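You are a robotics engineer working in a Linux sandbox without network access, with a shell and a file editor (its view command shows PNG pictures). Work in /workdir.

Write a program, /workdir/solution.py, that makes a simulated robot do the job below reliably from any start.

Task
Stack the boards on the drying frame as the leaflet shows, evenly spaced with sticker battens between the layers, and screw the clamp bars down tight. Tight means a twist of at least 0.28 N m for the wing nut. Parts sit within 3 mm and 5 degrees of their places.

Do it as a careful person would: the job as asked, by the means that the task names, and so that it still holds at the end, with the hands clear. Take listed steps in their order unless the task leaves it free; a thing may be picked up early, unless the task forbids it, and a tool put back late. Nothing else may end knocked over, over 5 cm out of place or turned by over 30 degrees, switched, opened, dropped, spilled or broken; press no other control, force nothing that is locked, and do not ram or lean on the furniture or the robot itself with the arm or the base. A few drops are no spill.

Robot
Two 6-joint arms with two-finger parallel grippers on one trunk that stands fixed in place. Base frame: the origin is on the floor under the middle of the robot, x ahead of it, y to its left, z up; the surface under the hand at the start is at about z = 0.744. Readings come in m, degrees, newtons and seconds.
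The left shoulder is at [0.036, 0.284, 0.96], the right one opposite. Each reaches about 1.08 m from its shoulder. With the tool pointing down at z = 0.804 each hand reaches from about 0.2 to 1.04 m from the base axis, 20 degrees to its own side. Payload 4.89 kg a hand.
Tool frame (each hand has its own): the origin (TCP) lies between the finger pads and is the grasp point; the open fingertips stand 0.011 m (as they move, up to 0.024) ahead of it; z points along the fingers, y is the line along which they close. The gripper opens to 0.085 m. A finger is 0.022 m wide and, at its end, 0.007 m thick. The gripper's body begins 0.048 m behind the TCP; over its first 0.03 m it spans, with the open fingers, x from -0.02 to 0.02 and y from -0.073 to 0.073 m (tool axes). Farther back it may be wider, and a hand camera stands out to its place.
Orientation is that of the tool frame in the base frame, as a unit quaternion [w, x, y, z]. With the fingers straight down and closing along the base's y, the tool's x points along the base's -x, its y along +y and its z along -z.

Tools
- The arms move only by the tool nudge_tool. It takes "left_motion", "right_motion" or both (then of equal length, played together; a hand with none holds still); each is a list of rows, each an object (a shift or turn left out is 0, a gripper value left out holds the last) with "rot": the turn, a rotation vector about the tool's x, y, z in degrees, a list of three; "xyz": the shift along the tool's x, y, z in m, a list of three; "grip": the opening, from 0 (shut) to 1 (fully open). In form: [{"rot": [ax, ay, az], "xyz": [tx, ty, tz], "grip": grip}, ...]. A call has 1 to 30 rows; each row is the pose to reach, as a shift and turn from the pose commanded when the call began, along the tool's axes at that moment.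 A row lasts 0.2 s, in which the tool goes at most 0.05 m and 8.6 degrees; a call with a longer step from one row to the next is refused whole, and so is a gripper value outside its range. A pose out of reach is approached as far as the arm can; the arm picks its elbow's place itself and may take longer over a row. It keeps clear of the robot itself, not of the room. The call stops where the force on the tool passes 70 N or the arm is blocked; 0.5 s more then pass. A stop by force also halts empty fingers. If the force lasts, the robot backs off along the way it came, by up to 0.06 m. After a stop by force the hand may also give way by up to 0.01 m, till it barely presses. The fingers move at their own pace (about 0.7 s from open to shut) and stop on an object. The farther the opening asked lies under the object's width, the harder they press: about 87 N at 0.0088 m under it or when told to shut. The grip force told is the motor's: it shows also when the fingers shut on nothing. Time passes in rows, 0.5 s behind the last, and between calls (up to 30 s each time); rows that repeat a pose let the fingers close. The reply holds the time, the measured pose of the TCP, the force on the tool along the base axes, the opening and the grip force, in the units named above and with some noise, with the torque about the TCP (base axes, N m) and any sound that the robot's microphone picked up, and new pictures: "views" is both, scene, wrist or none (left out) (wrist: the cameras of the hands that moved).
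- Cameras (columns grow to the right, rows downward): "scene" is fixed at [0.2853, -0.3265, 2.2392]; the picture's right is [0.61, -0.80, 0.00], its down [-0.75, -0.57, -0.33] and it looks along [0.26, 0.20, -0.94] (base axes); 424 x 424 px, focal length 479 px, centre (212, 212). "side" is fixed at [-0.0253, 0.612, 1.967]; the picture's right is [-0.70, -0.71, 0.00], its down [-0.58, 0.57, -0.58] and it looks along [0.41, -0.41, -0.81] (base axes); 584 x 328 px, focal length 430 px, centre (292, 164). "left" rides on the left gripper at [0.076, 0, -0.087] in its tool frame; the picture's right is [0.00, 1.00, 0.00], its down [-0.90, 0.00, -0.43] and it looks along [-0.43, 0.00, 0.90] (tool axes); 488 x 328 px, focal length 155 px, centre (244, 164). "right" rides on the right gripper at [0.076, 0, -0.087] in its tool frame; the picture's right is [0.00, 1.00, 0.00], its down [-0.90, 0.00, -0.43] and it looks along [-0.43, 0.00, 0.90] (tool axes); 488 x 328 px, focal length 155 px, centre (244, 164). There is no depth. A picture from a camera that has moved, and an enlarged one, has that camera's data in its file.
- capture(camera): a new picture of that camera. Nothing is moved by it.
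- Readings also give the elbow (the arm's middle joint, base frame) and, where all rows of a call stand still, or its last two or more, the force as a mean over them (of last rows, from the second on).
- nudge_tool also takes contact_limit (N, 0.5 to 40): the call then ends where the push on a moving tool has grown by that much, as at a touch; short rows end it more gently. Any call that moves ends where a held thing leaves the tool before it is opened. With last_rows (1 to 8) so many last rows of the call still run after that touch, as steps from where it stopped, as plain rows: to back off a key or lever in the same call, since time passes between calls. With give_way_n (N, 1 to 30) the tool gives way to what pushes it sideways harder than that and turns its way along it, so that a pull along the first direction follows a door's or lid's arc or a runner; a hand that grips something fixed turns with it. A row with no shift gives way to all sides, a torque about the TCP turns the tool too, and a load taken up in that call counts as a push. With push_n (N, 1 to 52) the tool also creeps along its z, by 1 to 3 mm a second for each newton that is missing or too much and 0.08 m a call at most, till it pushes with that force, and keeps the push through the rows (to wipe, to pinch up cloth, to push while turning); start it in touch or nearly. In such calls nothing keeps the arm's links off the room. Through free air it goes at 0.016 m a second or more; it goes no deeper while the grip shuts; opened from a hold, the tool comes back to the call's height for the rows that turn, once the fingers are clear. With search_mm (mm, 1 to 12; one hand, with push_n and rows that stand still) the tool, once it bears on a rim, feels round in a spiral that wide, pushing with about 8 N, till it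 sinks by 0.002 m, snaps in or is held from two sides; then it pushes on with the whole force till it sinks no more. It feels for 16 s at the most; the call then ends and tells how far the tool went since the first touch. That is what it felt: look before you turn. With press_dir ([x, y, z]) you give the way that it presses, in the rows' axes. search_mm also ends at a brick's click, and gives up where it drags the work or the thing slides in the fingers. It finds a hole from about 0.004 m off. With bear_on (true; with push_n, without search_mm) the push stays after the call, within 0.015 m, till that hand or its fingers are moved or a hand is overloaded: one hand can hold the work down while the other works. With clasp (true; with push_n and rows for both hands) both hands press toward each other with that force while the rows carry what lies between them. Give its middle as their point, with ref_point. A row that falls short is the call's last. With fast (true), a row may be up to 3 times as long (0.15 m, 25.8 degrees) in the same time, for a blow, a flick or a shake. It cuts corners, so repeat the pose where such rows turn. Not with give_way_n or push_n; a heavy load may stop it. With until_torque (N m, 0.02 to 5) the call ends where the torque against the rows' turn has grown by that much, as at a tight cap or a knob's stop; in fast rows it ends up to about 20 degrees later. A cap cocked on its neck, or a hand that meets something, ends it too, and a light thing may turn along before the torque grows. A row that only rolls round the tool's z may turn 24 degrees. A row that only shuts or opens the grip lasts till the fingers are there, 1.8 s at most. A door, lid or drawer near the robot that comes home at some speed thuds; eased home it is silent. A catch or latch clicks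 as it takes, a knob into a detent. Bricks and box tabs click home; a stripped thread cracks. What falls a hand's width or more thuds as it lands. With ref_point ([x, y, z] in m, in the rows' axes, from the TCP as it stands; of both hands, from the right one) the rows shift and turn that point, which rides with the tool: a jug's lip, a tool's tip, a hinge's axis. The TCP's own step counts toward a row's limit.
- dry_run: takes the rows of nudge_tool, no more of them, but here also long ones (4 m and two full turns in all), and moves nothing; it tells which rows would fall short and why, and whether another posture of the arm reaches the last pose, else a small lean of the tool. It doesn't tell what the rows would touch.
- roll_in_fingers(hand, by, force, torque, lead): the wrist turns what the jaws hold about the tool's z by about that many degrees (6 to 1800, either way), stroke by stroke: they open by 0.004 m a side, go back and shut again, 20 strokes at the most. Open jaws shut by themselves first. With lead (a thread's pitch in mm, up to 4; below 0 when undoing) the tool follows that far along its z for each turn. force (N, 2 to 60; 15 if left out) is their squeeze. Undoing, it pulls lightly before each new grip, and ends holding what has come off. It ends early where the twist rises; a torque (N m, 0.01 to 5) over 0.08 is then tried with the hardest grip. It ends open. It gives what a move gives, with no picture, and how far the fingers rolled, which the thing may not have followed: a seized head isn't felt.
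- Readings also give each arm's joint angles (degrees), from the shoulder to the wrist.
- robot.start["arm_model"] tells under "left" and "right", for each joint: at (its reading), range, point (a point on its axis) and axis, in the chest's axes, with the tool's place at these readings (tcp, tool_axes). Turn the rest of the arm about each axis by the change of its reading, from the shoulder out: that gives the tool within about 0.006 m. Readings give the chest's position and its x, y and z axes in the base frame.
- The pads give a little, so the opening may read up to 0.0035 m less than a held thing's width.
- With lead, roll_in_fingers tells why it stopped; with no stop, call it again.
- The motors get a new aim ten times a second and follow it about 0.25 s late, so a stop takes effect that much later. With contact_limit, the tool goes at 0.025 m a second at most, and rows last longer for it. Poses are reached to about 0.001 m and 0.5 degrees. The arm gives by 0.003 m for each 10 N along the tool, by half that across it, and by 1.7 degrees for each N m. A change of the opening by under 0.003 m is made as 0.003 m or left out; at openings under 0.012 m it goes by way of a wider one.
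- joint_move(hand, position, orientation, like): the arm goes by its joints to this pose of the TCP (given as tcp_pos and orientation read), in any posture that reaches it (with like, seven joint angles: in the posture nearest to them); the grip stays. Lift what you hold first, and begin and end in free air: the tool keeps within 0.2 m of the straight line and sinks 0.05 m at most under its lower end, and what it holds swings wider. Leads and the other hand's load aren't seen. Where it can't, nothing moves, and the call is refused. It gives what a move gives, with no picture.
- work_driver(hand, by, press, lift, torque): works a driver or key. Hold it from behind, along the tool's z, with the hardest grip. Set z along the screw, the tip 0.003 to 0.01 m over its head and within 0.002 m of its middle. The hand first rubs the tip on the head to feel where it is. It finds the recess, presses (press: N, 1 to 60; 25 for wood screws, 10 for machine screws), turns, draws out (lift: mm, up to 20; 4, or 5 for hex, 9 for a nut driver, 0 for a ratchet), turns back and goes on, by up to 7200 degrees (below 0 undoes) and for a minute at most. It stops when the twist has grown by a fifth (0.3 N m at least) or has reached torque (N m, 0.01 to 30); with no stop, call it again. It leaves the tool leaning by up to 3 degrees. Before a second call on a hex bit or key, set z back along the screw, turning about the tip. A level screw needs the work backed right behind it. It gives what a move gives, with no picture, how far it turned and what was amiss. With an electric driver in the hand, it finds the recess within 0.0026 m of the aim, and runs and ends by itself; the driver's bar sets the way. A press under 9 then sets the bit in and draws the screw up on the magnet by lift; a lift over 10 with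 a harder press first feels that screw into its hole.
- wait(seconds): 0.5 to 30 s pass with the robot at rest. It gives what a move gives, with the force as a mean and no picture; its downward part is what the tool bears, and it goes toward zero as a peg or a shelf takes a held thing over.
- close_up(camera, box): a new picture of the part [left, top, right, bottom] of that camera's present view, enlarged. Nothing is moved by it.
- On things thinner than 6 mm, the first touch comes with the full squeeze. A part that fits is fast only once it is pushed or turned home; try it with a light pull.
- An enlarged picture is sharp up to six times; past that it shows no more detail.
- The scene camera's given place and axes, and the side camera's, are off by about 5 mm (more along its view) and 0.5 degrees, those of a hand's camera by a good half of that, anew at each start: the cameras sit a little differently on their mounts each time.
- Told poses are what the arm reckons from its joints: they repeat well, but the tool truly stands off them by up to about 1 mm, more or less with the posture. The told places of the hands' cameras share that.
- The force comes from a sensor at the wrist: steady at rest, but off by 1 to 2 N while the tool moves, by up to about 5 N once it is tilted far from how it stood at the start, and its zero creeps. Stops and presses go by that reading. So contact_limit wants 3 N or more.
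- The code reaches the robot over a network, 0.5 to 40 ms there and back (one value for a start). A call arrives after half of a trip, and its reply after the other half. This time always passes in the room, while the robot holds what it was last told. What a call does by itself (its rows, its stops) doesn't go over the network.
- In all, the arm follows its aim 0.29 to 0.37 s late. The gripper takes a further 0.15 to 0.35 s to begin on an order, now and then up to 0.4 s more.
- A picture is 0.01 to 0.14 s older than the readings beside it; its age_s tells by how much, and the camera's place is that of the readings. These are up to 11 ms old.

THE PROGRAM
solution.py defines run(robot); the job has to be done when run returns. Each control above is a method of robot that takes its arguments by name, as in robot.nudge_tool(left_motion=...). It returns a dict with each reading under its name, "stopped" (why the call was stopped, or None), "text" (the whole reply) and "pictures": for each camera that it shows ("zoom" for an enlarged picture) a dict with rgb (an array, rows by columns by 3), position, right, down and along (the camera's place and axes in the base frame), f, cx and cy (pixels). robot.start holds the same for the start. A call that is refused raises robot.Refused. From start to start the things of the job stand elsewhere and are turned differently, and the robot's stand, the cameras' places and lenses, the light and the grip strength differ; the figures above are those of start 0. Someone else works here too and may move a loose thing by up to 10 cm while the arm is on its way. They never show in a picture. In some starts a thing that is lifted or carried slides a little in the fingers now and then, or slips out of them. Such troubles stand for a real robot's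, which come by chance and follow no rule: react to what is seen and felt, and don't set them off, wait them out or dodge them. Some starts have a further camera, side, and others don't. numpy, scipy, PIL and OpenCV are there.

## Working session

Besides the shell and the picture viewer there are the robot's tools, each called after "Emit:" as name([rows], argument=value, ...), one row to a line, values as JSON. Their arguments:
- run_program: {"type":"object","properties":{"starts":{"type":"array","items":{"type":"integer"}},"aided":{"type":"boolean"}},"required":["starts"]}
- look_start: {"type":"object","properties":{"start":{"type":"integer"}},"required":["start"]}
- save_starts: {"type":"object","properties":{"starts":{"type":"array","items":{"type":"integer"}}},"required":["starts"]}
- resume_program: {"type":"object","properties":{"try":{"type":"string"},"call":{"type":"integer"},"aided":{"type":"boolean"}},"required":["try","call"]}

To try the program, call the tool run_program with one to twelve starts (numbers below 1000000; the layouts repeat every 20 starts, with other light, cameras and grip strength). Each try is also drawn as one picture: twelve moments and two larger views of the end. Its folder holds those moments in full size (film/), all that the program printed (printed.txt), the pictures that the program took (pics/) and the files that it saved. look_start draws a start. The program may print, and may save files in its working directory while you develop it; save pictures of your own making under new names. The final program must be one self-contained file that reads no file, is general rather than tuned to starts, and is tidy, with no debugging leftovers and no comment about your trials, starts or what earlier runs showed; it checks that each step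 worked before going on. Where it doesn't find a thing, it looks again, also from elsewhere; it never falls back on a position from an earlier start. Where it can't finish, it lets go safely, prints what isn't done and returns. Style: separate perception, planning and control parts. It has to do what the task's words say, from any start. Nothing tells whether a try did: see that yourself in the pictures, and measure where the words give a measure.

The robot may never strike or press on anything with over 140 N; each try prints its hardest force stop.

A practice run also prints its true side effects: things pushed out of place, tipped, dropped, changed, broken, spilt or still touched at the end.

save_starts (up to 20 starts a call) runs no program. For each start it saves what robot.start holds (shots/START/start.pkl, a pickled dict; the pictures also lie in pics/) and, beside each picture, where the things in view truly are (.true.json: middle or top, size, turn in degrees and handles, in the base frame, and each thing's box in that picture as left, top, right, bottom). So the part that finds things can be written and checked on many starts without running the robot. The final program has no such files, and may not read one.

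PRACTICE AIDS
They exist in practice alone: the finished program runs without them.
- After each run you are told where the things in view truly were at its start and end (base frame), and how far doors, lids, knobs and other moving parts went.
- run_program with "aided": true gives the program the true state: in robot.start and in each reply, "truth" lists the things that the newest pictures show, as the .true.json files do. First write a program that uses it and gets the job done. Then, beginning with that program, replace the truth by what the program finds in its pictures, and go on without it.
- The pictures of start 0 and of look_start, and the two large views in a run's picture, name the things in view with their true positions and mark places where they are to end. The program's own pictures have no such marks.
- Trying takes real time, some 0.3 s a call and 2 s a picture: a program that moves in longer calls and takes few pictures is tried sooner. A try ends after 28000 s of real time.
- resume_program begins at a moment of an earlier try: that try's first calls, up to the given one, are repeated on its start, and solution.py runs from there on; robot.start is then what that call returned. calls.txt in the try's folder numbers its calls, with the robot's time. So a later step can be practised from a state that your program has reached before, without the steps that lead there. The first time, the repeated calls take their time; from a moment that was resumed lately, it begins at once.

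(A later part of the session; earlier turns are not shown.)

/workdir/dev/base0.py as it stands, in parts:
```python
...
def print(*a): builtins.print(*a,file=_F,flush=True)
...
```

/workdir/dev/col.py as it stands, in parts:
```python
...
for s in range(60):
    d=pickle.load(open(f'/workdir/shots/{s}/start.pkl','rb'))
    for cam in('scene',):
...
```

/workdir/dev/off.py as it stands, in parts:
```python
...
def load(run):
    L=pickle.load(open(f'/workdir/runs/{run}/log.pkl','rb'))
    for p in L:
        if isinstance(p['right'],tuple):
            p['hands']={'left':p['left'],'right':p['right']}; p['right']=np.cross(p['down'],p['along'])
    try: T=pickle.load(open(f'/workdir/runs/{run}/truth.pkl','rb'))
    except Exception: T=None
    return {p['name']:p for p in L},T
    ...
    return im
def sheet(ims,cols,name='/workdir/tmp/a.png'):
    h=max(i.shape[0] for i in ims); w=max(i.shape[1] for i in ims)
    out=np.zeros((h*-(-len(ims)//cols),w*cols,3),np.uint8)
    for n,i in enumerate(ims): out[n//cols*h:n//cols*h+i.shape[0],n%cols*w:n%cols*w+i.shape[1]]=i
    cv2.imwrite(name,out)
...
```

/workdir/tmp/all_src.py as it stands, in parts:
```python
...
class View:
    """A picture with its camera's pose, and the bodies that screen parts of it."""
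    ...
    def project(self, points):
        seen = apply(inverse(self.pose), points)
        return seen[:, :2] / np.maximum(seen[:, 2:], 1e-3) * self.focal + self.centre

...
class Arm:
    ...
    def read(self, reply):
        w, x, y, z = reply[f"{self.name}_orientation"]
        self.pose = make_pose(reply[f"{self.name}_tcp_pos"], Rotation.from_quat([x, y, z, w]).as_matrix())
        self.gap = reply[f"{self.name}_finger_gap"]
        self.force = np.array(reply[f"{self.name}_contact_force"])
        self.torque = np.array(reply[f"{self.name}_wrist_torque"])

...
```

```bash
cd /workdir && cat src/g_control.py
```

```text
# ======================================================================================
# Control
# ======================================================================================

TIMBER_SQUEEZE, NUT_SQUEEZE = 0.0095, 0.006  # how far under a part's width the fingers are told to close
WITHDRAWAL = 0.028  # how far the tool backs off from a part that it has let go
CLEAR_GAP = NUT.width + 0.012  # the fingers pass round a nut's wings
DRIVE_GAP = 0.021  # they stand loosely beside its boss, and push its wings round
BOSS_GAP = NUT.length - NUT_SQUEEZE  # they grip its boss
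DRIVE_REACH = fingertip(DRIVE_GAP) + 0.005  # the TCP's height over its underside
SEATED_TWIST, TIGHT_TWIST = 0.2, 0.45  # N m; the task asks for 0.28


class Setback(Exception):
    """A step went wrong in a way that another try may mend."""


class OutOfReach(Setback):
    """The arm could not get to a pose."""


class Dropped(Setback):
    def __init__(self, body):
        super().__init__(f"the {body.kind.name} slipped out of the fingers")
        self.body = body


class Camera:
    def __init__(self, robot, name, arm=None):
        self.robot, self.name, self.arm = robot, name, arm
        self.first = View(robot.start["pictures"][name])
        self.mount = inverse(arm.pose) @ self.first.pose if arm else None
        self.correction = np.eye(4)

    def enlarge(self, middle, share):
        """A new view of that share of the whole picture."""
        half = self.first.size * np.clip(share, 1 / 6, 1) / 2
        middle = np.clip(middle, half, self.first.size - half)
        box = np.rint([*middle - half, *middle + half]).astype(int).tolist()
        reply = self.robot.close_up(camera=self.name, box=box)
        screens = [Body(jaws_shape(round(self.arm.gap, 3)), self.arm.pose)] if self.arm else []
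        return View(reply["pictures"]["zoom"], self.correction, screens)

    def view_of(self, points, margin):
        """A new view that just holds these points and a margin round them."""
        now = self.arm.pose @ self.mount if self.arm else self.first.pose
        whole = self.first.corrected(inverse(self.first.pose) @ now @ self.correction)
        points = np.vstack([points + (*offset, 0) for offset in circle(margin, count=8)])
        pixels = np.clip(whole.project(points), 0, whole.size)
        return self.enlarge((pixels.min(0) + pixels.max(0)) / 2, max(np.ptp(pixels, axis=0) / whole.size))

    def tiles(self):
        return [self.enlarge(self.first.size * corner, 0.54) for corner in itertools.product((0, 1), repeat=2)]


class Arm:
    """One arm: its readings, the pose last commanded (aim), and what it holds, in the tool's axes (load)."""

    def __init__(self, robot, name):
        self.robot, self.name = robot, name
        self.reach = Reach(robot.start["arm_model"][name], robot.start["chest position"])
        self.read(robot.start)
        self.aim, self.load, self.empty_gap = self.pose, None, 0.0
        self.anchored = False  # whether the fingers hold a nut that is on its rod
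        self.camera = Camera(robot, name, self)
        self.rest_pose = tool_down(self.reach.base + (0.24, 0.38 * self.reach.side, 0.19), 180)

    def read(self, reply):
        w, x, y, z = reply[f"{self.name}_orientation"]
        self.pose = make_pose(reply[f"{self.name}_tcp_pos"], Rotation.from_quat([x, y, z, w]).as_matrix())
        self.gap = reply[f"{self.name}_finger_gap"]
        self.force = np.array(reply[f"{self.name}_contact_force"])
        self.torque = np.array(reply[f"{self.name}_wrist_torque"])

    @property
    def held(self):
        return self.load.carried_by(self.pose)

    def nudge(self, rows, **options):
        """Plays rows; returns why they were cut short, or None."""
        reply = self.robot.nudge_tool(**{f"{self.name}_motion": rows}, **options)
        self.read(reply)
        self.aim = self.aim @ shift(*rows[-1].get("xyz", ())) @ turn(*rows[-1].get("rot", ()))
        fell_short = "out of reach" in reply["text"]
        if reply["stopped"] or fell_short:
            self.aim = self.pose
        if self.load and (self.gap < self.empty_gap + 0.001 or "left the tool" in reply["text"]):
            lost = self.held
            self.let_go(0.006)
            raise Dropped(lost)
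        if fell_short:
            raise OutOfReach(f"a pose was out of the {self.name} arm's reach")
        return reply["stopped"]

    def rows_for(self, path):
        rows, last = [], np.zeros(3)
        for pose in path:
            step = inverse(self.aim) @ pose
            short = rotation_vector(step)
            last = min(short, short - 360 * unit(short), key=lambda rotation: np.linalg.norm(rotation - last))
            rows.append({"xyz": step[:3, 3].tolist(), "rot": last.tolist()})
        return rows

    def can_follow(self, *paths):
        """Asks the robot whether these paths, one after the other, are in reach and clear of itself."""
        poses = [path[int(index)] for path in paths for index in np.linspace(0, len(path) - 1, 30 // len(paths))]
        return "fall short" not in self.robot.dry_run(**{f"{self.name}_motion": self.rows_for(poses)})["text"]

    def follow(self, path, gap=None, **options):
        for first in range(0, len(path), 29):
            rows = self.rows_for(path[first:first + 29])
            if gap is not None:
                rows[0]["grip"] = gap / FULL_GAP
            stopped = self.nudge(rows + rows[-1:], **options)
            if stopped:
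                return stopped
        return None

    def go(self, path, gap=None, **options):
        """Follows a path through free air.

        Rows are relative, so the reckoned aim drifts with the way gone, while a single reading is off by
        the joints' friction: the two are blended.
        """
        way = np.linalg.norm(path[-1][:3, 3] - self.aim[:3, 3])
        stopped = self.follow(path, gap, **options)
        if stopped:
            raise Setback(stopped)
        error = inverse(self.aim) @ self.pose
        self.aim = self.aim @ shift(*min(0.25 + 4 * way, 0.9) * error[:3, 3]) @ turn(*0.2 * rotation_vector(error))

    def move(self, goal, pace=0.04, **options):
        self.go(straight_path(self.aim, goal, pace), **options)

    def lower_to(self, goal, pace, limit=5.0, up=UP):
        """Lowers the tool gently to a pose, past brief touches; returns how far short of it it stops."""
        short = np.inf
        for _ in range(4):
            touched = self.follow(straight_path(self.aim, goal, pace), contact_limit=limit)
            before, short = short, (self.pose[:3, 3] - goal[:3, 3]) @ up
            self.aim = shift(*short * up) @ goal if touched else goal
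            if not touched or short < 0.001 or short > before - 0.0004:
                break
        return short

    def set_gap(self, gap):
        self.nudge([{"grip": min(gap / FULL_GAP, 1.0)}])

    def take(self, body, width):
        self.empty_gap = width - (NUT_SQUEEZE if body.kind is NUT else TIMBER_SQUEEZE)
        self.set_gap(self.empty_gap)
        if not -0.004 < self.gap - width < 0.003:
            self.set_gap(max(self.gap, width) + 0.006)
            raise Setback(f"the fingers did not close on the {body.kind.name}")
        load = body.carried_by(inverse(self.pose))
        self.load = load.carried_by(shift(y=-load.middle[1]))

    def let_go(self, slack):
        self.load = None
        self.set_gap(self.gap + 2 * slack)

    def withdraw(self):
        self.move(self.aim @ shift(z=-WITHDRAWAL), pace=0.01)

    def roll(self, angle, swing, sink=0.0, gap=None, **options):
        """Turns the tool about its own axis, after setting the fingers."""
        count = int(np.ceil(abs(angle) / swing))
        rows = [{"rot": [0, 0, angle * i / count], "xyz": [0, 0, sink * i / count]} for i in range(1, count + 1)]
        return self.nudge(([{"grip": gap / FULL_GAP}] if gap else []) + rows, **options)

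    def turn_back(self, angle, gap):
        if self.roll(-angle, 22.5, gap=CLEAR_GAP):
            raise Setback("the hand could not turn back round the nut")
        self.set_gap(gap)

    def wind(self, angle, swing, gap, twist, peak):
        """Screws a nut on till it resists with a twist, or a peak within a stroke; returns the angle that is left."""
        while angle > 1:
            if self.reach.roll(self.aim) > LAST_ROLL - 5:
                spare = 4 if gap == DRIVE_GAP else 0
                self.turn_back(180 + spare, gap)
                angle += spare
            if not NUT.length - 0.004 < self.gap < DRIVE_GAP + 0.006:
                raise Setback("the fingers are not beside the nut's boss")
            start = self.reach.roll(self.aim)
            stroke = min(angle, LAST_ROLL - start, 22 * swing)
            stopped = self.roll(stroke, swing, stroke / 360 * THREAD_PITCH,
                                until_torque=np.clip(peak - self.torque[2], 0.08, peak))
            angle -= self.reach.roll(self.aim) - start
            log("  stroke", round(stroke), round(self.reach.roll(self.pose), 1), self.force, self.torque, self.gap, self.pose[:3, 3])
            if stopped or self.torque[2] > twist:
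                break
        return angle

    def run_down(self, angle, gap):
        for _ in range(3):
            if self.torque[2] < SEATED_TWIST:
                angle = self.wind(angle, 22.5, gap, SEATED_TWIST, SEATED_TWIST)

    def screw_down(self, angle, twist):
        """Turns a gripped nut on, by that angle at most, till it withstands the twist."""
        for _ in range(20):
            angle = self.wind(angle, 2 if twist < TIGHT_TWIST else 1, BOSS_GAP, twist, twist + 0.25)
            if self.holds_twist(twist):
                return
        raise Setback("the wing nut does not get tight")

    def holds_twist(self, twist):
        """Turns a gripped nut on in small steps; tells whether it came to withstand the twist at rest."""
        for _ in range(6):
            reached = self.torque[2] > twist
            self.roll(0.1 if reached else np.clip(3 * (twist - self.torque[2]), 0.6, 1.2), 2)
            log("  twist", round(self.reach.roll(self.pose), 1), self.force, self.torque, self.gap)
            if reached and self.torque[2] > 0.85 * twist:
                return True
        return False


class Rig:
    """Both arms, of which one works while the other is parked or steadies the frame."""

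    def __init__(self, robot, bench):
        self.bench = bench
        self.arms = [Arm(robot, "right"), Arm(robot, "left")]
        self.working = self.arms[0]

    def arms_by_distance(self, *points):
        return sorted(self.arms, key=lambda arm: np.linalg.norm(points - arm.reach.base, axis=1).sum())

    def route(self, arm, goal):
        """The way over everything on the table. A nut, which would bounce far, is kept low where there is room."""
        bench = self.bench
        short_hop = flat_distance(arm.aim, goal) < 0.4 and max(arm.aim[2, 3], goal[2, 3]) < bench.table + ROD_TOP
        for height in (0.04, 0.08) if short_hop and arm.load and arm.load.kind is NUT else ():
            low, others = arm.reach.route(arm.aim, goal, bench.table + height, arm.load), bench.neighbours(arm.held)
            if all(room_for_hand(arm.reach, pose, arm.gap, others, bench.table) > 0.015 for pose in low):
                log("  low route", height, len(low))
                return low
        return arm.reach.route(arm.aim, goal, bench.ceiling, arm.load)

    def reaches(self, arm, goal):
        """Whether the hand gets to a pose, and away from it again."""
        self.make_way(arm)
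        back = goal @ shift(z=-WITHDRAWAL)
        return arm.can_follow(self.route(arm, goal), straight_path(back, arm.reach.within(raised(back, 0.15))))

    def make_way(self, arm):
        self.park(*(other for other in self.arms if other is not arm and not other.anchored))
        self.working = arm

    def park(self, *arms):
        for arm in sorted(arms, key=lambda arm: arm is not self.working):
            if flat_distance(arm.pose, arm.rest_pose) > 0.02:
                self.go(arm, arm.rest_pose)

    def travel(self, arm, goal, gap=None):
        self.make_way(arm)
        self.go(arm, goal, gap)

    def go(self, arm, goal, gap=None):
        """Takes the usual route; if the arm can't, it first stands the tool up, or swings it out, and tries again."""
        try:
            arm.go(self.route(arm, goal), gap)
        except OutOfReach:
            aloft = arm.aim[2, 3] > self.bench.ceiling
            for way in [(0, 0, 0.03), (0, 0, 0.1)] + [(0.1, 0, 0.03), (0.2, 0, 0.03), (-0.1, 0, 0)] * int(aloft):
                via = arm.reach.rolled(arm.aim[:3, 3] + way, 0.9 * arm.reach.roll(arm.aim))
                paths = straight_path(arm.aim, via), arm.reach.route(via, goal, self.bench.ceiling, arm.load)
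                if arm.can_follow(*paths):
                    log("DETOUR", way)
                    return arm.go(paths[0] + paths[1], gap)
            raise
        return None

    def hover(self, arm, point, height, yaw=None, back=0.0):
        """Brings a hand's camera over a point, or nearly, with empty fingers out of its way."""
        yaw = heading(arm.aim[:, 0]) if yaw is None else yaw
        goal = arm.reach.lookout(point + height * UP, yaw, arm.aim, back)
        try:
            self.travel(arm, goal)
        except OutOfReach:
            if np.linalg.norm(arm.pose[:3, 3] - goal[:3, 3]) > 0.1:
                raise
        if not arm.load and arm.gap < FULL_GAP - 0.005:
            arm.set_gap(FULL_GAP)
```

```bash
cd /workdir && cat src/d_see.py
```

```text
# ======================================================================================
# Perception: fitting models to the edges in pictures
# ======================================================================================

class View:
    """A picture with its camera's pose, and the bodies that screen parts of it."""

    def __init__(self, picture, correction=np.eye(4), screens=()):
        self.image = cv2.GaussianBlur(picture["rgb"].astype(np.float32), (0, 0), 0.8)
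        left, _, right = np.linalg.svd(np.c_[picture["right"], picture["down"], picture["along"]])
        self.pose = make_pose(picture["position"], left @ right) @ correction
        self.focal = picture["f"]
        self.centre = np.array([picture["cx"], picture["cy"]]) - 0.5
        self.size = np.array(self.image.shape[1::-1])
        self.screens = list(screens)

    @property
    def eye(self):
        return self.pose[:3, 3]

    def project(self, points):
        seen = apply(inverse(self.pose), points)
        return seen[:, :2] / np.maximum(seen[:, 2:], 1e-3) * self.focal + self.centre

    def shows(self, points, others=()):
        pixels = self.project(points)
        shown = ((pixels > 3) & (pixels < self.size - 4)).all(1)
        for body, margin in [(screen, 0.003) for screen in self.screens] + [(other, -0.0007) for other in others]:
            shown[shown] = ~body.hides(points[shown], self.eye, margin)
        return shown

    def covered_by(self, bodies, shade=lambda body: 1.0):
        """A picture that has the shade of the uppermost body at each pixel, and 0 where there is none."""
        cover = np.zeros(self.image.shape[:2], np.float32)
        for body in sorted(bodies, key=lambda body: body.bottom):
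            for prism in body.shape.prisms:
                pixels = self.project(apply(body.pose, prism.corners))
                if np.abs(pixels).max() < 5000:
                    cv2.fillConvexPoly(cover, cv2.convexHull(np.int32(np.rint(pixels))), shade(body))
        return cover

    def sample(self, pixels):
        """The colours at a two-dimensional array of pixels."""
        pixels = np.clip(pixels, -1, self.size).astype(np.float32)
        return cv2.remap(self.image, pixels, None, cv2.INTER_CUBIC, borderMode=cv2.BORDER_REPLICATE)

    def corrected(self, correction):
        view = copy.copy(self)
        view.pose = self.pose @ correction
        return view


class EdgeTrace:
    """The picture's contrast across a body's visible edges, and how the edges move with the unknowns.

    The twelve unknowns are a step of the body and a step of the camera, each in units of its freedom.
    """
    STEP = 0.5

    def __init__(self, view, body, others, freedom, spread):
        index = body.shape.edges_seen_from(apply(inverse(body.pose), view.eye))
        index = index[view.shows(apply(body.pose, body.shape.points[index]), others)]
        self.count = len(index)
        if not self.count:
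            return
        to_camera = inverse(view.pose) @ body.pose
        self.points = body.shape.points[index]
        self.crosswise = np.abs(body.shape.tangents[index, 1]) > 0.9
        seen = apply(to_camera, self.points)
        pixels = view.project(apply(body.pose, self.points))
        along = unit(view.project(apply(body.pose, self.points + 1e-4 * body.shape.tangents[index])) - pixels)
        across = along[:, ::-1] * (-1, 1)
        self.pixels_per_metre = view.focal / seen[:, 2]
        pull = np.c_[across, -(across * seen[:, :2]).sum(1) / seen[:, 2]] * self.pixels_per_metre[:, None]
        own = pull @ to_camera[:3, :3]
        self.slopes = np.c_[own, np.radians(np.cross(self.points, own)),
                            -pull, -np.radians(np.cross(seen, pull))] @ freedom
        self.reach = int(np.clip(2.5 * spread * np.percentile(np.linalg.norm(self.slopes, axis=1), 85), 2, 60))
        offsets = np.arange(-self.reach - 2, self.reach + 2.1, self.STEP)
        lines = pixels[:, None] + offsets[:, None] * across[:, None]
        colours = np.mean([view.sample(lines + aside * along[:, None]) for aside in (-1.5, 0, 1.5)], axis=0)
        before, after = colours[:, :-4], colours[:, 4:]
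        brightness = ndimage.maximum_filter1d(np.linalg.norm(after + before, axis=2) / 2, 13, axis=1)
        self.contrast = np.linalg.norm(after - before, axis=2) / (0.85 * brightness + 40)
        self.offsets = offsets[2:-2]

    def merits(self, steps, slack):
        """How much contrast the edges would lie on after each step; slack is a share of the reach."""
        merit = self.contrast / (self.contrast + 0.1)
        merit = ndimage.gaussian_filter1d(merit, slack * self.reach / self.STEP, axis=1, mode="constant")
        merit[:, [0, -1]] = 0
        columns = np.rint((steps @ self.slopes.T - self.offsets[0]) / self.STEP).astype(int)
        return merit[np.arange(self.count), np.clip(columns, 0, len(self.offsets) - 1)].sum(1)

    def nearest_edges(self):
        """For each point the offset of the likeliest edge in pixels, and its distinctness from 0 to 1."""
        before, here, after = self.contrast[:, :-2], self.contrast[:, 1:-1], self.contrast[:, 2:]
        offsets = self.offsets[1:-1]
        appeal = np.sqrt(here) * np.exp(-(offsets / self.reach) ** 2) * ((here >= before) & (here > after))
        best = np.arange(self.count), appeal.argmax(1)
        bend = np.minimum(before[best] - 2 * here[best] + after[best], -1e-9)
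        between = np.clip((before[best] - after[best]) / (2 * bend), -1, 1)
        distinct = np.clip((here[best] - 0.015) / 0.04, 0, 1) * (appeal[best] > 0)
        return offsets[best[1]] + self.STEP * between, distinct


@dataclass
class Fit:
    body: Body
    correction: np.ndarray = None  # of the camera's pose
    support: float = 0.0  # the share of the visible edges that the pictures bear out
    end_support: float = 0.0  # the same for the edges that run along the body's width
    strength: float = 0.0  # how much contrast the edges lie on, from 0 to 1

    @property
    def quality(self):
        return 0.8 * self.support + 0.2 * self.end_support


def fit_edges(views, body, freedom, others=(), camera_freedom=np.zeros(6), search=True, level=False):
    """Moves a body, and the camera if that is free, till its edges lie on those in the pictures.

    A freedom holds the likely errors along and about the body's or the camera's own axes;
    with `level`, the body's are along and about those of the base.
    """
    axes = body.pose[:3, :3].T if level else np.eye(3)
    freedom = block_diag(axes, axes, np.eye(6)) * np.r_[freedom, camera_freedom]
    total, correction = np.zeros(12), np.eye(4)
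    for stage, spread in enumerate((1.0, 0.3, 0.15, 0.05)):
        traces = [EdgeTrace(view.corrected(correction), body, others, freedom, spread) for view in views]
        traces = [trace for trace in traces if trace.count]
        if sum(trace.count for trace in traces) < 15:
            return Fit(body, correction)
        if stage == 0 and search:
            step = searched_step(traces)
        else:
            step, borne_out = solved_step(traces, total)
        total += step
        body = body.at(body.pose @ step_pose((freedom @ step)[:6]))
        correction = correction @ step_pose((freedom @ step)[6:])
    ends = borne_out[np.hstack([trace.crosswise for trace in traces])]
    strength = sum(trace.merits(step[None], 0.1)[0] for trace in traces) / len(borne_out)
    return Fit(body, correction, borne_out.mean(), ends.mean() if len(ends) > 5 else 1.0, strength)


def searched_step(traces):
    scatter = np.random.default_rng(0).normal(size=(2500, 12)) * np.any(traces[0].slopes, axis=0)
    best = scatter[0] = np.zeros(12)
    for spread in (1.0, 0.35, 0.12):
        steps = best + spread * scatter
        merits = sum(trace.merits(steps, 0.06 * spread) for trace in traces)
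        best = steps[np.argmax(merits * np.exp(-0.005 * (steps ** 2).sum(1)))]
    return best


def solved_step(traces, total):
    slopes = np.vstack([trace.slopes for trace in traces])
    offsets, distinct = np.hstack([trace.nearest_edges() for trace in traces])
    leeway = np.hstack([0.5 + 0.0002 * trace.pixels_per_metre for trace in traces])
    reach = np.hstack([np.full(trace.count, trace.reach) for trace in traces])
    step = np.zeros(12)
    for _ in range(8):
        weights = distinct / (1 + ((offsets - slopes @ step) / np.maximum(0.7 * leeway, reach / 5)) ** 2)
        step = np.linalg.solve(slopes.T @ (slopes * weights[:, None]) + np.eye(12),
                               slopes.T @ (weights * offsets) - total)
    return step, distinct * (np.abs(offsets - slopes @ step) < 1.6 * leeway)


def refit(view, body, freedom, others=()):
    """Fits a body near where it is expected, and searches more widely if that does not convince."""
    fit = fit_edges([view], body, freedom, others)
    for widening in (2, 4):
        if fit.support < 0.82 or fit.end_support < 0.5:
            wider = fit_edges([view], body, np.multiply(freedom, widening), others).body
            fit = max(fit, fit_edges([view], wider, freedom, others), key=lambda fit: fit.quality)
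    return fit


def freedom_of(level=0.0, height=0.0, yaw=0.0, tilt=0.0):
    return np.array([level, level, height, tilt, tilt, yaw])


def calibrate_camera(views, frame):
    """The frame's pose and a hand camera's mounting error, from views of the frame from several sides."""
    singles = [fit_edges([view], frame, freedom_of(0.008, 0.007, 1.0)).body for view in views]
    singles = [fit_edges([view], body, freedom_of(0.002, 0.004, 0.5, 0.3)).body for view, body in zip(views, singles)]
    rows = np.vstack([np.c_[np.eye(3), -view.pose[:3, :3]] for view in views] + [0.05 * np.eye(6)[3:]])
    places = np.hstack([body.position for body in singles] + [np.zeros(3)])
    solution = np.linalg.lstsq(rows, places, rcond=None)[0]
    yaw = heading(np.median([body.pose[:3, 0] for body in singles], axis=0))
    fit = Fit(frame.at(shift(*solution[:3]) @ turn(z=yaw)), shift(*solution[3:]))
    for _ in range(2):
        before = fit.correction
        fit = fit_edges([view.corrected(before) for view in views], fit.body, freedom_of(0.001, 0.002, 0.3),
                        camera_freedom=freedom_of(0.001, 0.002, 0.3, 0.3), search=False)
        fit.correction = before @ fit.correction
    return fit
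```

View /workdir/start0/pics/000_scene.png

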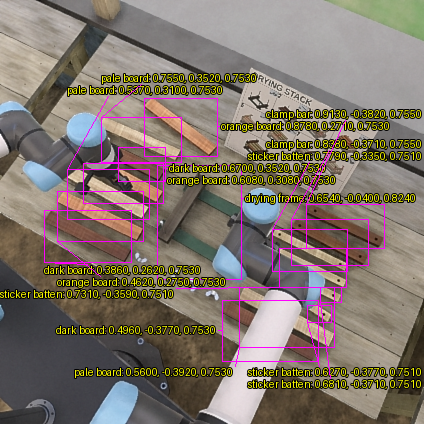

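```bash
cd /workdir && cat dev/rv.py | head -60; ls; ls runs 2>/dev/null | tail -20; sed -n '/^def find_nuts/,/^def likeliest_rest/p' src/e_find.py
```

```text
exec(open('/workdir/dev/off.py').read())
import re
def log(*a): print(*a)
def delta(a,b):
    d=inverse(a)@b; return f'{np.round(d[:3,3]*1000,1)}mm {np.round(rotation_vector(d),2)}deg'
class Run:
    def __init__(s,name):
        s.dir=f'/workdir/runs/{name}'; s.S,s.R=pickle.load(open(s.dir+'/rec.pkl','rb')); s.out=open(s.dir+'/out.txt').read().split('\n')
        F=sorted(glob.glob(s.dir+'/pics/*_zoom.png'),key=lambda f:int(f.split('/')[-1].split('_')[0]))
        idx=[i+1 for i,r in enumerate(s.R) if r[0]=='close_up' and not isinstance(r[2],str)]
        s.F=dict(zip(idx,F[-len(idx):])); s.corr={'scene':np.eye(4)}
        for l in s.out:
            if 'calibrated' in l:
                a=[np.array(x.split(),float) for x in re.findall(r'\[([-\d\. e]+)\]',l)]
                s.corr[l.split()[3]]=shift(*a[1])@turn(*a[2]); s.table=a[0][2]
                s.frame=Body(FRAME,shift(*a[0])@turn(z=float(re.findall(r'\] (-?[\d\.]+) \[',l)[0])))
    def tool(s,call,h=None):
        n,k,r=s.R[call-1]; h=h or k['camera']
        while f'{h}_tcp_pos' not in r: call-=1; r=s.R[call-1][2]
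        w,x,y,z=r[f'{h}_orientation']; return make_pose(r[f'{h}_tcp_pos'],Rotation.from_quat([x,y,z,w]).as_matrix()),r[f'{h}_finger_gap']
    def view(s,call):
        n,k,r=s.R[call-1]; p=dict(r['pictures']['zoom']); p['rgb']=cv2.imread(s.F[call])[:,:,::-1]; h=k['camera']; sc=[]
        if h!='scene': t,g=s.tool(call); sc=[Body(jaws_shape(round(g,3)),t)]
        return View(p,s.corr[h],sc)
    def lines(s,pat): return [(int(l[1:].split()[0]),l) for l in s.out if re.search(pat,l)]
dev
pics
runs
shots
solution.py
src
start0
tmp
032_start202
032_start210
032_start215
032_start219
034_start301
034_start303
034_start306
034_start311
034_start312
034_start313
034_start317
034_start318
035_start321
035_start322
035_start324
035_start326
035_start329
035_start331
035_start332
035_start338
def find_nuts(views, area, floor, others, likely):
    """The nuts that rest on a level floor, best first; `likely` tells the spots that are worth a try."""
    finds = []
    for spot in list(filter(likely, small_things(TopMap(views, area, floor + BOSS_HEIGHT, 0.0015, others))))[:24]:
        view = min(views, key=lambda view: np.abs(view.project(spot[None]) - view.size / 2).max())
        fit = likeliest_rest(view, spot, floor, others)
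        if fit and fit.support > 0.74:
            finds.append(Find(fit.body, fit.support))
    return without_overlaps(finds)


def settle_nut(steep_view, slant_view, nut, sinkings, others):
    """A nut may have rolled till a wing is down, or sunk into a gap, which shows only in a slanting view."""
    def slant_support(fit):
        return fit_edges([slant_view], fit.body, freedom_of(0.001, 0.001), others).support

    ray, fits = nut.middle - steep_view.eye, []
    for roll, sunk in itertools.product((0, 10, -10, 20, -20) if abs(nut.pose[2, 2]) < 0.2 else (0,), sinkings):
        guess = nut.at(shift(*-sunk * ray / ray[2]) @ nut.pose @ turn(z=roll))
        fits.append(fit_resting_nut(steep_view, guess, others))
    log("  rolls", [(round(f.support, 2), round(slant_support(f), 2)) for f in fits])
    best = max(fits, key=slant_support)
    best.support = min(best.support, slant_support(best) + 0.05)
    return best
```

```bash
cd /workdir && cat dev/off.py; cat > tmp/lf1.py <<'E'
exec(open('/workdir/dev/off.py').read())
import json
tiles=[]
for s in range(20):
    S=pickle.load(open(f'/workdir/shots/{s}/start.pkl','rb'))
    v=View(S['pictures']['scene'])
    T=json.load(open(glob.glob(f'/workdir/shots/{s}/pics/*scene.true.json')[0]))
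    if s==0: print(str(T)[:600])
    xs=np.arange(1.35,0.2,-0.004); ys=np.arange(0.65,-0.65,-0.004)
    X,Y=np.meshgrid(xs,ys,indexing='ij')
    px=v.project(np.c_[X.ravel(),Y.ravel(),np.full(X.size,0.744)]).reshape(*X.shape,2)
    im=cv2.remap(S['pictures']['scene']['rgb'],px.astype(np.float32),None,cv2.INTER_CUBIC).copy()
    cv2.putText(im,str(s),(4,18),0,0.6,(255,0,0),2)
    tiles.append(im)
cv2.imwrite('/workdir/tmp/a.png',np.vstack([np.hstack(tiles[i:i+5]) for i in range(0,20,5)])[:,:,::-1])
E
python3 tmp/lf1.py
```

```text
import glob,pickle,time,sys
_src=''.join(open(f).read() for f in sorted(glob.glob('/workdir/src/*.py')))
open('/workdir/tmp/all_src.py','w').write(_src)
exec(compile(_src,'/workdir/tmp/all_src.py','exec'))
np.set_printoptions(precision=3, suppress=True, linewidth=200)
RUNS=[f'010_start{s}' for s in (21,24,26,27,28,30,31,33,34,35,39,53)]
def load(run):
    L=pickle.load(open(f'/workdir/runs/{run}/log.pkl','rb'))
    for p in L:
        if isinstance(p['right'],tuple):
            p['hands']={'left':p['left'],'right':p['right']}; p['right']=np.cross(p['down'],p['along'])
    try: T=pickle.load(open(f'/workdir/runs/{run}/truth.pkl','rb'))
    except Exception: T=None
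    return {p['name']:p for p in L},T
def mkview(p,corr=np.eye(4)):
    sc=[]
    if p['cam'] in('left','right'):
        t,R,g=p['hands'][p['cam']]; sc=[Body(jaws_shape(round(g,3)),make_pose(t,R))]
    return View(p,corr,sc)
def draw(v,bodies,k=2,col=(0,0,255)):
    im=cv2.resize(np.clip(v.image,0,255).astype(np.uint8),None,fx=k,fy=k,interpolation=cv2.INTER_CUBIC)[:,:,::-1].copy()
    for b in bodies:
        idx=b.shape.edges_seen_from(apply(inverse(b.pose),v.eye)); P=apply(b.pose,b.shape.points[idx]); P=P[v.shows(P,[o for o in bodies if o is not b])]
        for u in (v.project(P)+0.5)*k-0.5: cv2.circle(im,(int(u[0]*16),int(u[1]*16)),10,col,-1,cv2.LINE_AA,4)
    return im
def sheet(ims,cols,name='/workdir/tmp/a.png'):
    h=max(i.shape[0] for i in ims); w=max(i.shape[1] for i in ims)
    out=np.zeros((h*-(-len(ims)//cols),w*cols,3),np.uint8)
    for n,i in enumerate(ims): out[n//cols*h:n//cols*h+i.shape[0],n%cols*w:n%cols*w+i.shape[1]]=i
    cv2.imwrite(name,out)
try: CAL=pickle.load(open('/workdir/tmp/cal.pkl','rb'))
except Exception: pass
KINDS={k.name:k for k in (DARK,ORANGE,PALE,BATTEN,BAR)}
def truebodies(T): return [part(KINDS[t['name']],shift(*t['centre'][:2],t['foot_top_z'][0])@turn(z=t['yaw'])) for t in T if t['name'] in KINDS]
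def scenecorr(L,run):
    vs=[mkview(L[f'scene{i}']) for i in range(4)]; F=Body(FRAME,CAL[run,'right'][0])
    f=find_frame(vs,area_round(F.position,0.25),F.position[2])
    c=shift(*(vs[0].pose[:3,:3].T@(F.position-f.body.position)))
    return c@fit_edges([v.corrected(c) for v in vs],F,np.zeros(6),camera_freedom=freedom_of(0.002,0.003,0.7,0.03)).correction
{'time_s': 0.0, 'things': [{'name': 'drying frame', 'centre': [0.654, -0.04, 0.824], 'size': [0.3, 0.25, 0.16], 'yaw': -84.0, 'tilt': 0, 'foot_top_z': [0.744, 0.904], 'box': [157, 165, 241, 279]}, {'name': 'dark board', 'centre': [0.386, 0.262, 0.753], 'size': [0.3, 0.042, 0.018], 'yaw': -79.0, 'tilt': 0, 'foot_top_z': [0.744, 0.762], 'box': [44, 210, 131, 262]}, {'name': 'dark board', 'centre': [0.67, 0.352, 0.753], 'size': [0.3, 0.042, 0.018], 'yaw': -80.0, 'tilt': 0, 'foot_top_z': [0.744, 0.762], 'box': [118, 147, 165, 181]}, {'name': 'dark board', 'centre': [0.496, -0.377, 0.753], 'size': 
```

View /workdir/tmp/a.png

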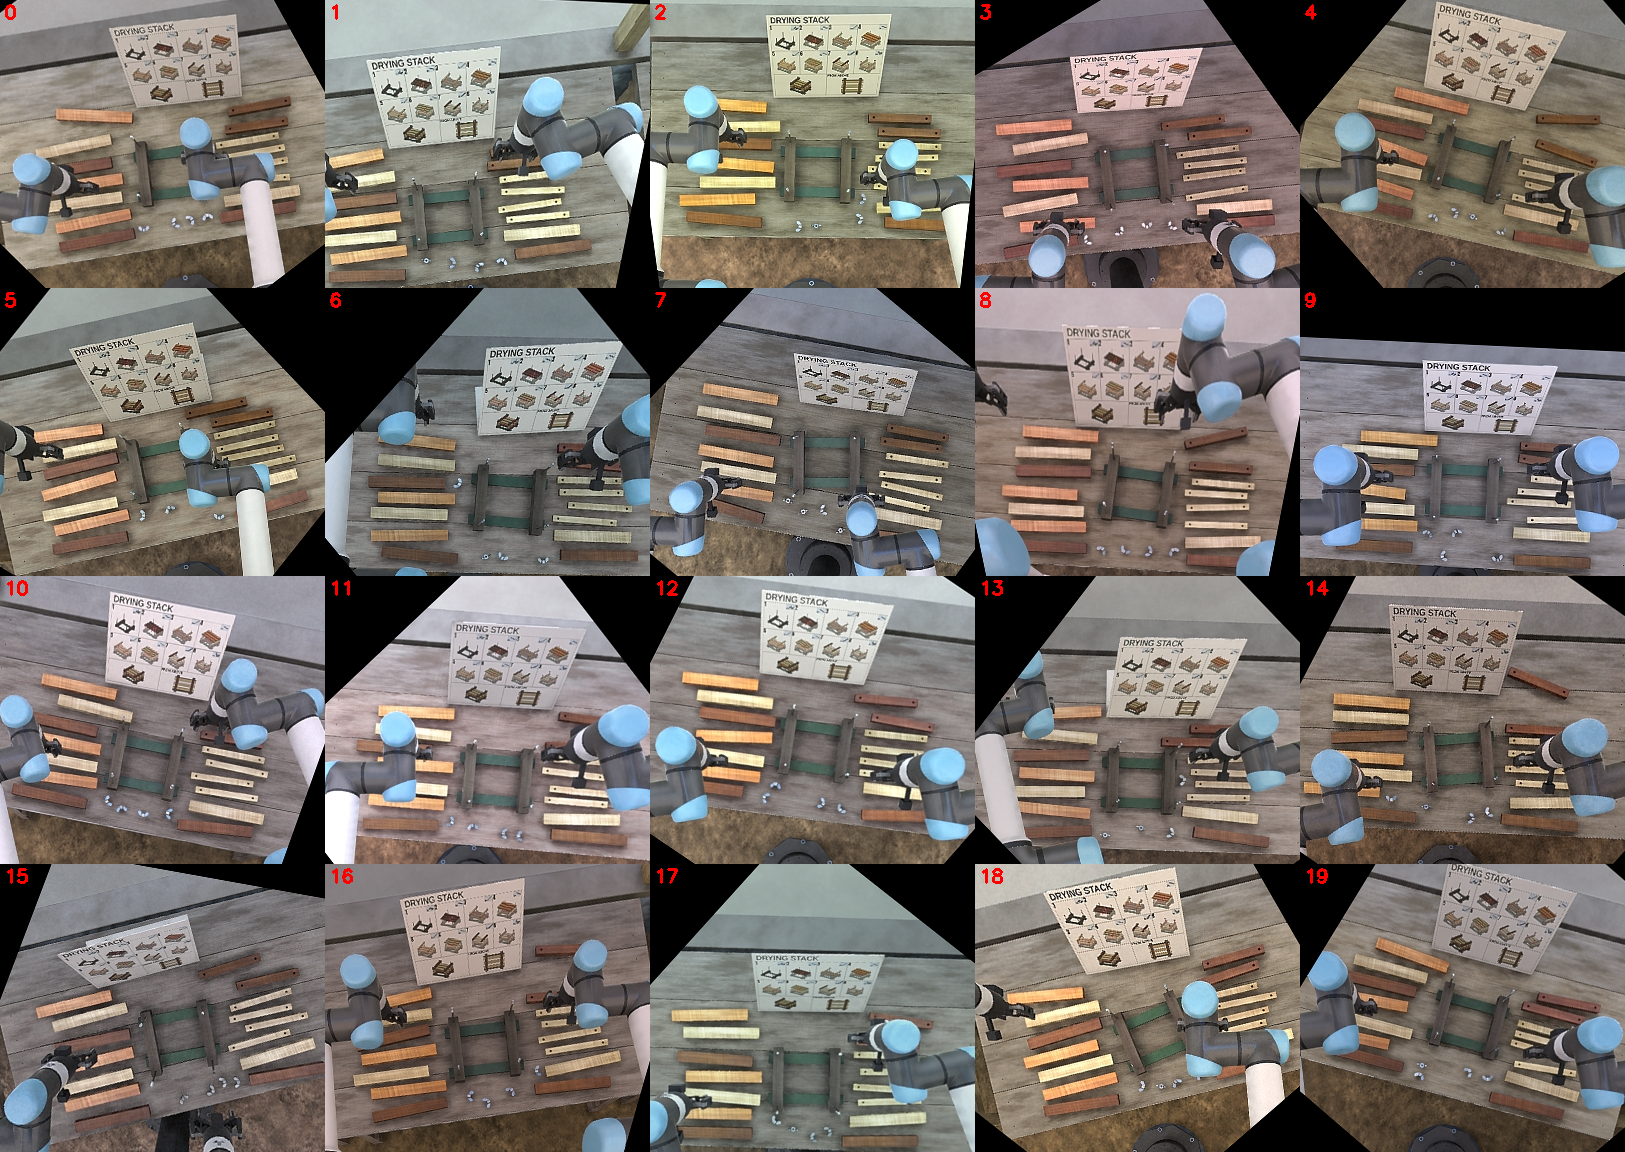

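```bash
cd /workdir && sed -n '1,/^def find_planks/p' src/e_find.py | head -150; sed -n '/^class Prism/,$p' src/b_geom.py
```

```text
# ======================================================================================
# Perception: finding things
# ======================================================================================

WORK_AREA = np.array([(0.12, -0.85), (1.15, 0.85)])


class TopMap:
    """A level plane as pictures show it, seen from straight above, in logarithmic colours."""

    def __init__(self, views, area, height, cell, others=()):
        self.origin, self.height, self.cell = np.array(area[0]), height, cell
        x, y = np.meshgrid(*(np.arange(low, high, cell) for low, high in zip(*area)))
        self.points = np.dstack([x, y, np.full_like(x, height)])
        total, count = np.zeros(self.points.shape, np.float32), np.zeros(x.shape, np.float32)
        coarse = self.points[1::3, 1::3]
        for view in views:
            shown = view.shows(coarse.reshape(-1, 3), others).reshape(coarse.shape[:2])
            shown = cv2.resize(shown.astype(np.float32), x.shape[::-1]) > 0.9
            total += view.sample(view.project(self.points.reshape(-1, 3)).reshape(*x.shape, 2)) * shown[..., None]
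            count += shown
        self.known = count > 0
        self.colours = np.log(np.maximum(total, 0) / np.maximum(count, 1)[..., None] + 8)
        self.table_colour = commonest(self.colours[self.known]) if self.known.any() else np.zeros(3)
        self.colours = ((self.colours - self.table_colour) * self.known[..., None]).astype(np.float32)

    def colour_beside(self, bodies):
        """The colour of the table near these bodies, clear of their shadows."""
        points, colours = self.points[self.known][::7], self.colours[self.known][::7]
        gaps = np.min([body.clearance(points) for body in bodies] + [np.ones(len(points))], axis=0)
        beside = (gaps > 0.015) & (gaps < 0.08)
        return self.table_colour + (commonest(colours[beside]) if beside.any() else 0)

    def scan(self, feature, score, least, step=2.0):
        """The places where a pattern of boxes scores well, best first, as (score, pose).

        The score gets a function for the feature's mean over a box (x, y, length, width) of the pattern.
        """
        rows, columns = feature.shape
        best, best_yaw = np.full(feature.shape, -np.inf, np.float32), np.zeros(feature.shape)
        for yaw in np.arange(0, 180, step):
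            warp = cv2.getRotationMatrix2D((columns / 2, rows / 2), yaw, 1)
            size = (np.abs(warp[:, :2]) @ (columns, rows)).astype(int)
            warp[:, 2] += (size - (columns, rows)) / 2
            scores = score(self.box_means(cv2.warpAffine(feature, warp, tuple(size))))
            scores = cv2.warpAffine(scores, warp, (columns, rows), flags=cv2.WARP_INVERSE_MAP | cv2.INTER_LINEAR)
            best_yaw[scores > best] = yaw
            best = np.maximum(best, scores)
        return [(best[at], shift(*self.points[at]) @ turn(z=best_yaw[at])) for at in self.peaks(best, least, 0.02)]

    def box_means(self, feature):
        rows, columns = feature.shape
        rim = int(0.2 / self.cell)

        @lru_cache(maxsize=None)
        def blurred(*size):
            means = cv2.blur(feature, tuple(int(side / self.cell / 2) * 2 + 1 for side in size))
            return cv2.copyMakeBorder(means, rim, rim, rim, rim, cv2.BORDER_CONSTANT)

        def mean(x, y, length, width):
            column, row = rim + round(x / self.cell), rim + round(y / self.cell)
            return blurred(length, width)[row:row + rows, column:column + columns]

        return mean

    def peaks(self, scores, least, apart):
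        tops = (scores == ndimage.maximum_filter(scores, int(2 * apart / self.cell))) & (scores > least)
        return sorted(zip(*np.nonzero(tops)), key=lambda at: -scores[at])


def commonest(colours):
    """The colour that most of the others lie close to."""
    colours = colours[::max(1, len(colours) // 1500)]
    tints = np.c_[colours[:, 0] - colours[:, 1], colours[:, 1] - colours[:, 2], colours[:, 1] / 6]
    close = cdist(tints, tints) < 0.04
    return colours[close[close.sum(1).argmax()]].mean(0)


def area_round(position, radius):
    return np.array([position[:2] - radius, position[:2] + radius])


def find_frame(views, area, table):
    """Finds the frame by its two green strips."""
    def strips(mean):
        pieces = [mean(x, y, 0.055, 0.03) - np.maximum(mean(x, y - 0.04, 0.055, 0.02), mean(x, y + 0.04, 0.055, 0.02))
                  for x in (-0.055, 0, 0.055) for y in (-STRIP_Y, STRIP_Y)]
        return (np.min(pieces, axis=0) + np.mean(pieces, axis=0)) / 2

    top = TopMap(views, area, table + STRIP_TOP, 0.004)
    fits = []
    for _, pose in top.scan(top.colours[..., 1] - top.colours[..., 0], strips, 0.08, step=3.0)[:3]:
        fit = fit_edges(views, Body(FRAME, shift(z=-STRIP_TOP) @ pose), freedom_of(0.006, 0.008, 2.0))
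        fits.append(fit_edges(views, fit.body, freedom_of(0.003, 0.005, 0.7)))
    return max(fits, key=lambda fit: fit.support, default=None)


def plank_score(kind):
    """Scores a rectangle of the kind's size that is more like wood than what lies all round it."""
    third, core = kind.length / 3 - 0.004, kind.width - 0.008

    def score(mean):
        sides = [mean(x, 0, third, core) - mean(x, side * (kind.width / 2 + 0.007), third, 0.006)
                 for x in (-third, 0, third) for side in (-1, 1)]
        ends = [mean(end * (kind.length / 2 - 0.007), 0, 0.008, core)
                - mean(end * (kind.length / 2 + 0.008), 0, 0.008, core) for end in (-1, 1)]
        sides, ends = (sum(np.log(np.maximum(step, 0.02)) for step in steps) / len(steps) for steps in (sides, ends))
        return np.exp(0.55 * sides + 0.45 * ends)

    return score


def top_face(body):
    return face_grid(body, -0.005, body.kind.height, 3)


def share_shown(views, body, others=()):
    points = face_grid(body, 0.004, body.kind.height, 2)
    return np.any([view.shows(points, others) for view in views], axis=0).mean()


def colours_at(views, points, others=()):
    colours = [view.sample(view.project(points)[None])[0][view.shows(points, others)] for view in views]
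    return np.log(np.maximum(np.vstack(colours), 0) + 8)


def share_like(colours, colour):
    off = colours - colour
    return np.mean((np.abs(off[:, 0] - off[:, 2]) < 0.15) & (np.abs(off[:, 0]) < 0.2))


def both_ends_seen(views, body, colour, others=()):
    """Whether the wood's colour is seen to stop just where the body does."""
    def colours_across(x, heights):
        points = [(x, y, z) for y in np.linspace(-0.007, 0.007, 7) for z in heights]
        return colours_at(views, apply(body.pose, points), others)

    for end in (-1, 1):
        inside = colours_across(end * (body.kind.length / 2 - 0.006), [body.kind.height])
        outside = colours_across(end * (body.kind.length / 2 + 0.006), [0, body.kind.height])
        if not (len(inside) and len(outside) and share_like(inside, colour) > 0.6 > share_like(outside, colour)):
            return False
    return True


class Palette:
    """Tells the kinds of timber apart by their size and by their tint: their colour beside the table's."""
    TINT = np.array([[1, 1, 1], [0, -1, 0], [-1, 0, 0]])  # red less blue, red less green, red
class Prism:
    """A convex outline (anticlockwise), drawn out along z and then posed."""

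    def __init__(self, outline, bottom, top, pose=np.eye(4), round_wall=False):
        outline = np.asarray(outline, float)
        count = len(outline)
        low = apply(pose, np.c_[outline, np.full(count, bottom)])
        high = apply(pose, np.c_[outline, np.full(count, top)])
        axis = pose[:3, 2]
        walls = unit(np.cross(np.roll(low, -1, 0) - low, axis))
        self.corners = np.vstack([low, high])
        self.normals = np.vstack([walls, -axis, axis])
        self.offsets = np.r_[(walls * low).sum(1), -axis @ low[0], axis @ high[0]]
        self.edges = []  # start, end, the normals of both faces, seen only as an outline
        for i in range(count):
            after = (i + 1) % count
            self.edges += [(low[i], low[after], walls[i], -axis, False),
                           (high[i], high[after], walls[i], axis, False),
                           (low[i], high[i], walls[i - 1], walls[i], round_wall)]

    def clearance(self, points):
        """A lower bound for each point's distance; negative inside."""
        return (points @ self.normals.T - self.offsets).max(1)

    def hides(self, points, eye, margin):
        """Which points have the prism, grown by the margin, between them and the eye."""
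        outside = points @ self.normals.T - self.offsets - margin
        slope = (eye - points) @ self.normals.T
        slope = np.where(np.abs(slope) < 1e-12, 1e-12, slope)
        crossing = -outside / slope
        enter = np.where(slope < 0, crossing, 0).max(1)
        leave = np.where(slope > 0, crossing, 1).min(1)
        return enter < leave


def block(x, y, z, pose=np.eye(4)):
    """A box, from its three (low, high) spans."""
    return Prism([(x[0], y[0]), (x[1], y[0]), (x[1], y[1]), (x[0], y[1])], *z, pose)


def cylinder(radius, z, centre=(0, 0), pose=np.eye(4), count=24):
    return Prism(circle(radius, centre, count), *z, pose, round_wall=True)


def span(size, middle=0.0):
    return middle - size / 2, middle + size / 2


def hole_rim(radius, centre, z, normal):
    """The edges of a round hole in a level face."""
    ring = np.c_[circle(radius, centre), np.full(24, z)]
    return [(a, b, normal, normal, False) for a, b in zip(ring, np.roll(ring, -1, 0))]


class Shape:
    """A rigid thing made of prisms, with points spread along its edges."""

    def __init__(self, prisms, rims=(), spacing=0.005):
        self.prisms = prisms
        self.corners = np.vstack([prism.corners for prism in prisms])
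        rows = []
        for start, end, face_a, face_b, outline in itertools.chain(rims, *(p.edges for p in prisms)):
            length = np.linalg.norm(end - start)
            count = int(max(1, length / spacing, min(16, 2.5 * length / spacing)))
            for share in (np.arange(count) + 0.5) / count:
                rows.append(np.r_[start + share * (end - start), (end - start) / length, face_a, face_b, outline])
        rows = np.array(rows)
        self.points, self.tangents, self.face_a, self.face_b = np.split(rows[:, :12], 4, axis=1)
        self.outline_only = rows[:, 12] > 0

    def clearance(self, points):
        return np.min([prism.clearance(points) for prism in self.prisms], axis=0)

    def hides(self, points, eye, margin):
        return np.any([prism.hides(points, eye, margin) for prism in self.prisms], axis=0)

    def edges_seen_from(self, eye):
        """The indices of the edge points that show from a place in the shape's own frame."""
        rays = unit(eye - self.points)
        facing_a, facing_b = (rays * self.face_a).sum(1), (rays * self.face_b).sum(1)
        plain = np.maximum(facing_a, facing_b) > 0.3  # the edges of a face that is only grazed run together
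        index = np.flatnonzero(np.where(self.outline_only, facing_a * facing_b < 0, plain))
        return index[~self.hides(self.points[index], eye, -1e-4)]
```

```bash
cd /workdir && cat > tmp/lf2.py <<'E'
exec(open('/workdir/dev/off.py').read())
ims=[]
for s in (1,9,15):
    S=pickle.load(open(f'/workdir/shots/{s}/start.pkl','rb'))
    print(s,list(S['pictures']))
    for c in ('left','right','side'):
        if c in S['pictures']: ims.append(S['pictures'][c]['rgb'][:,:,::-1])
sheet(ims,3)
E
python3 tmp/lf2.py
```

```text
1 ['scene', 'right', 'left', 'side']
9 ['scene', 'right', 'left', 'side']
15 ['scene', 'right', 'left', 'side']
```

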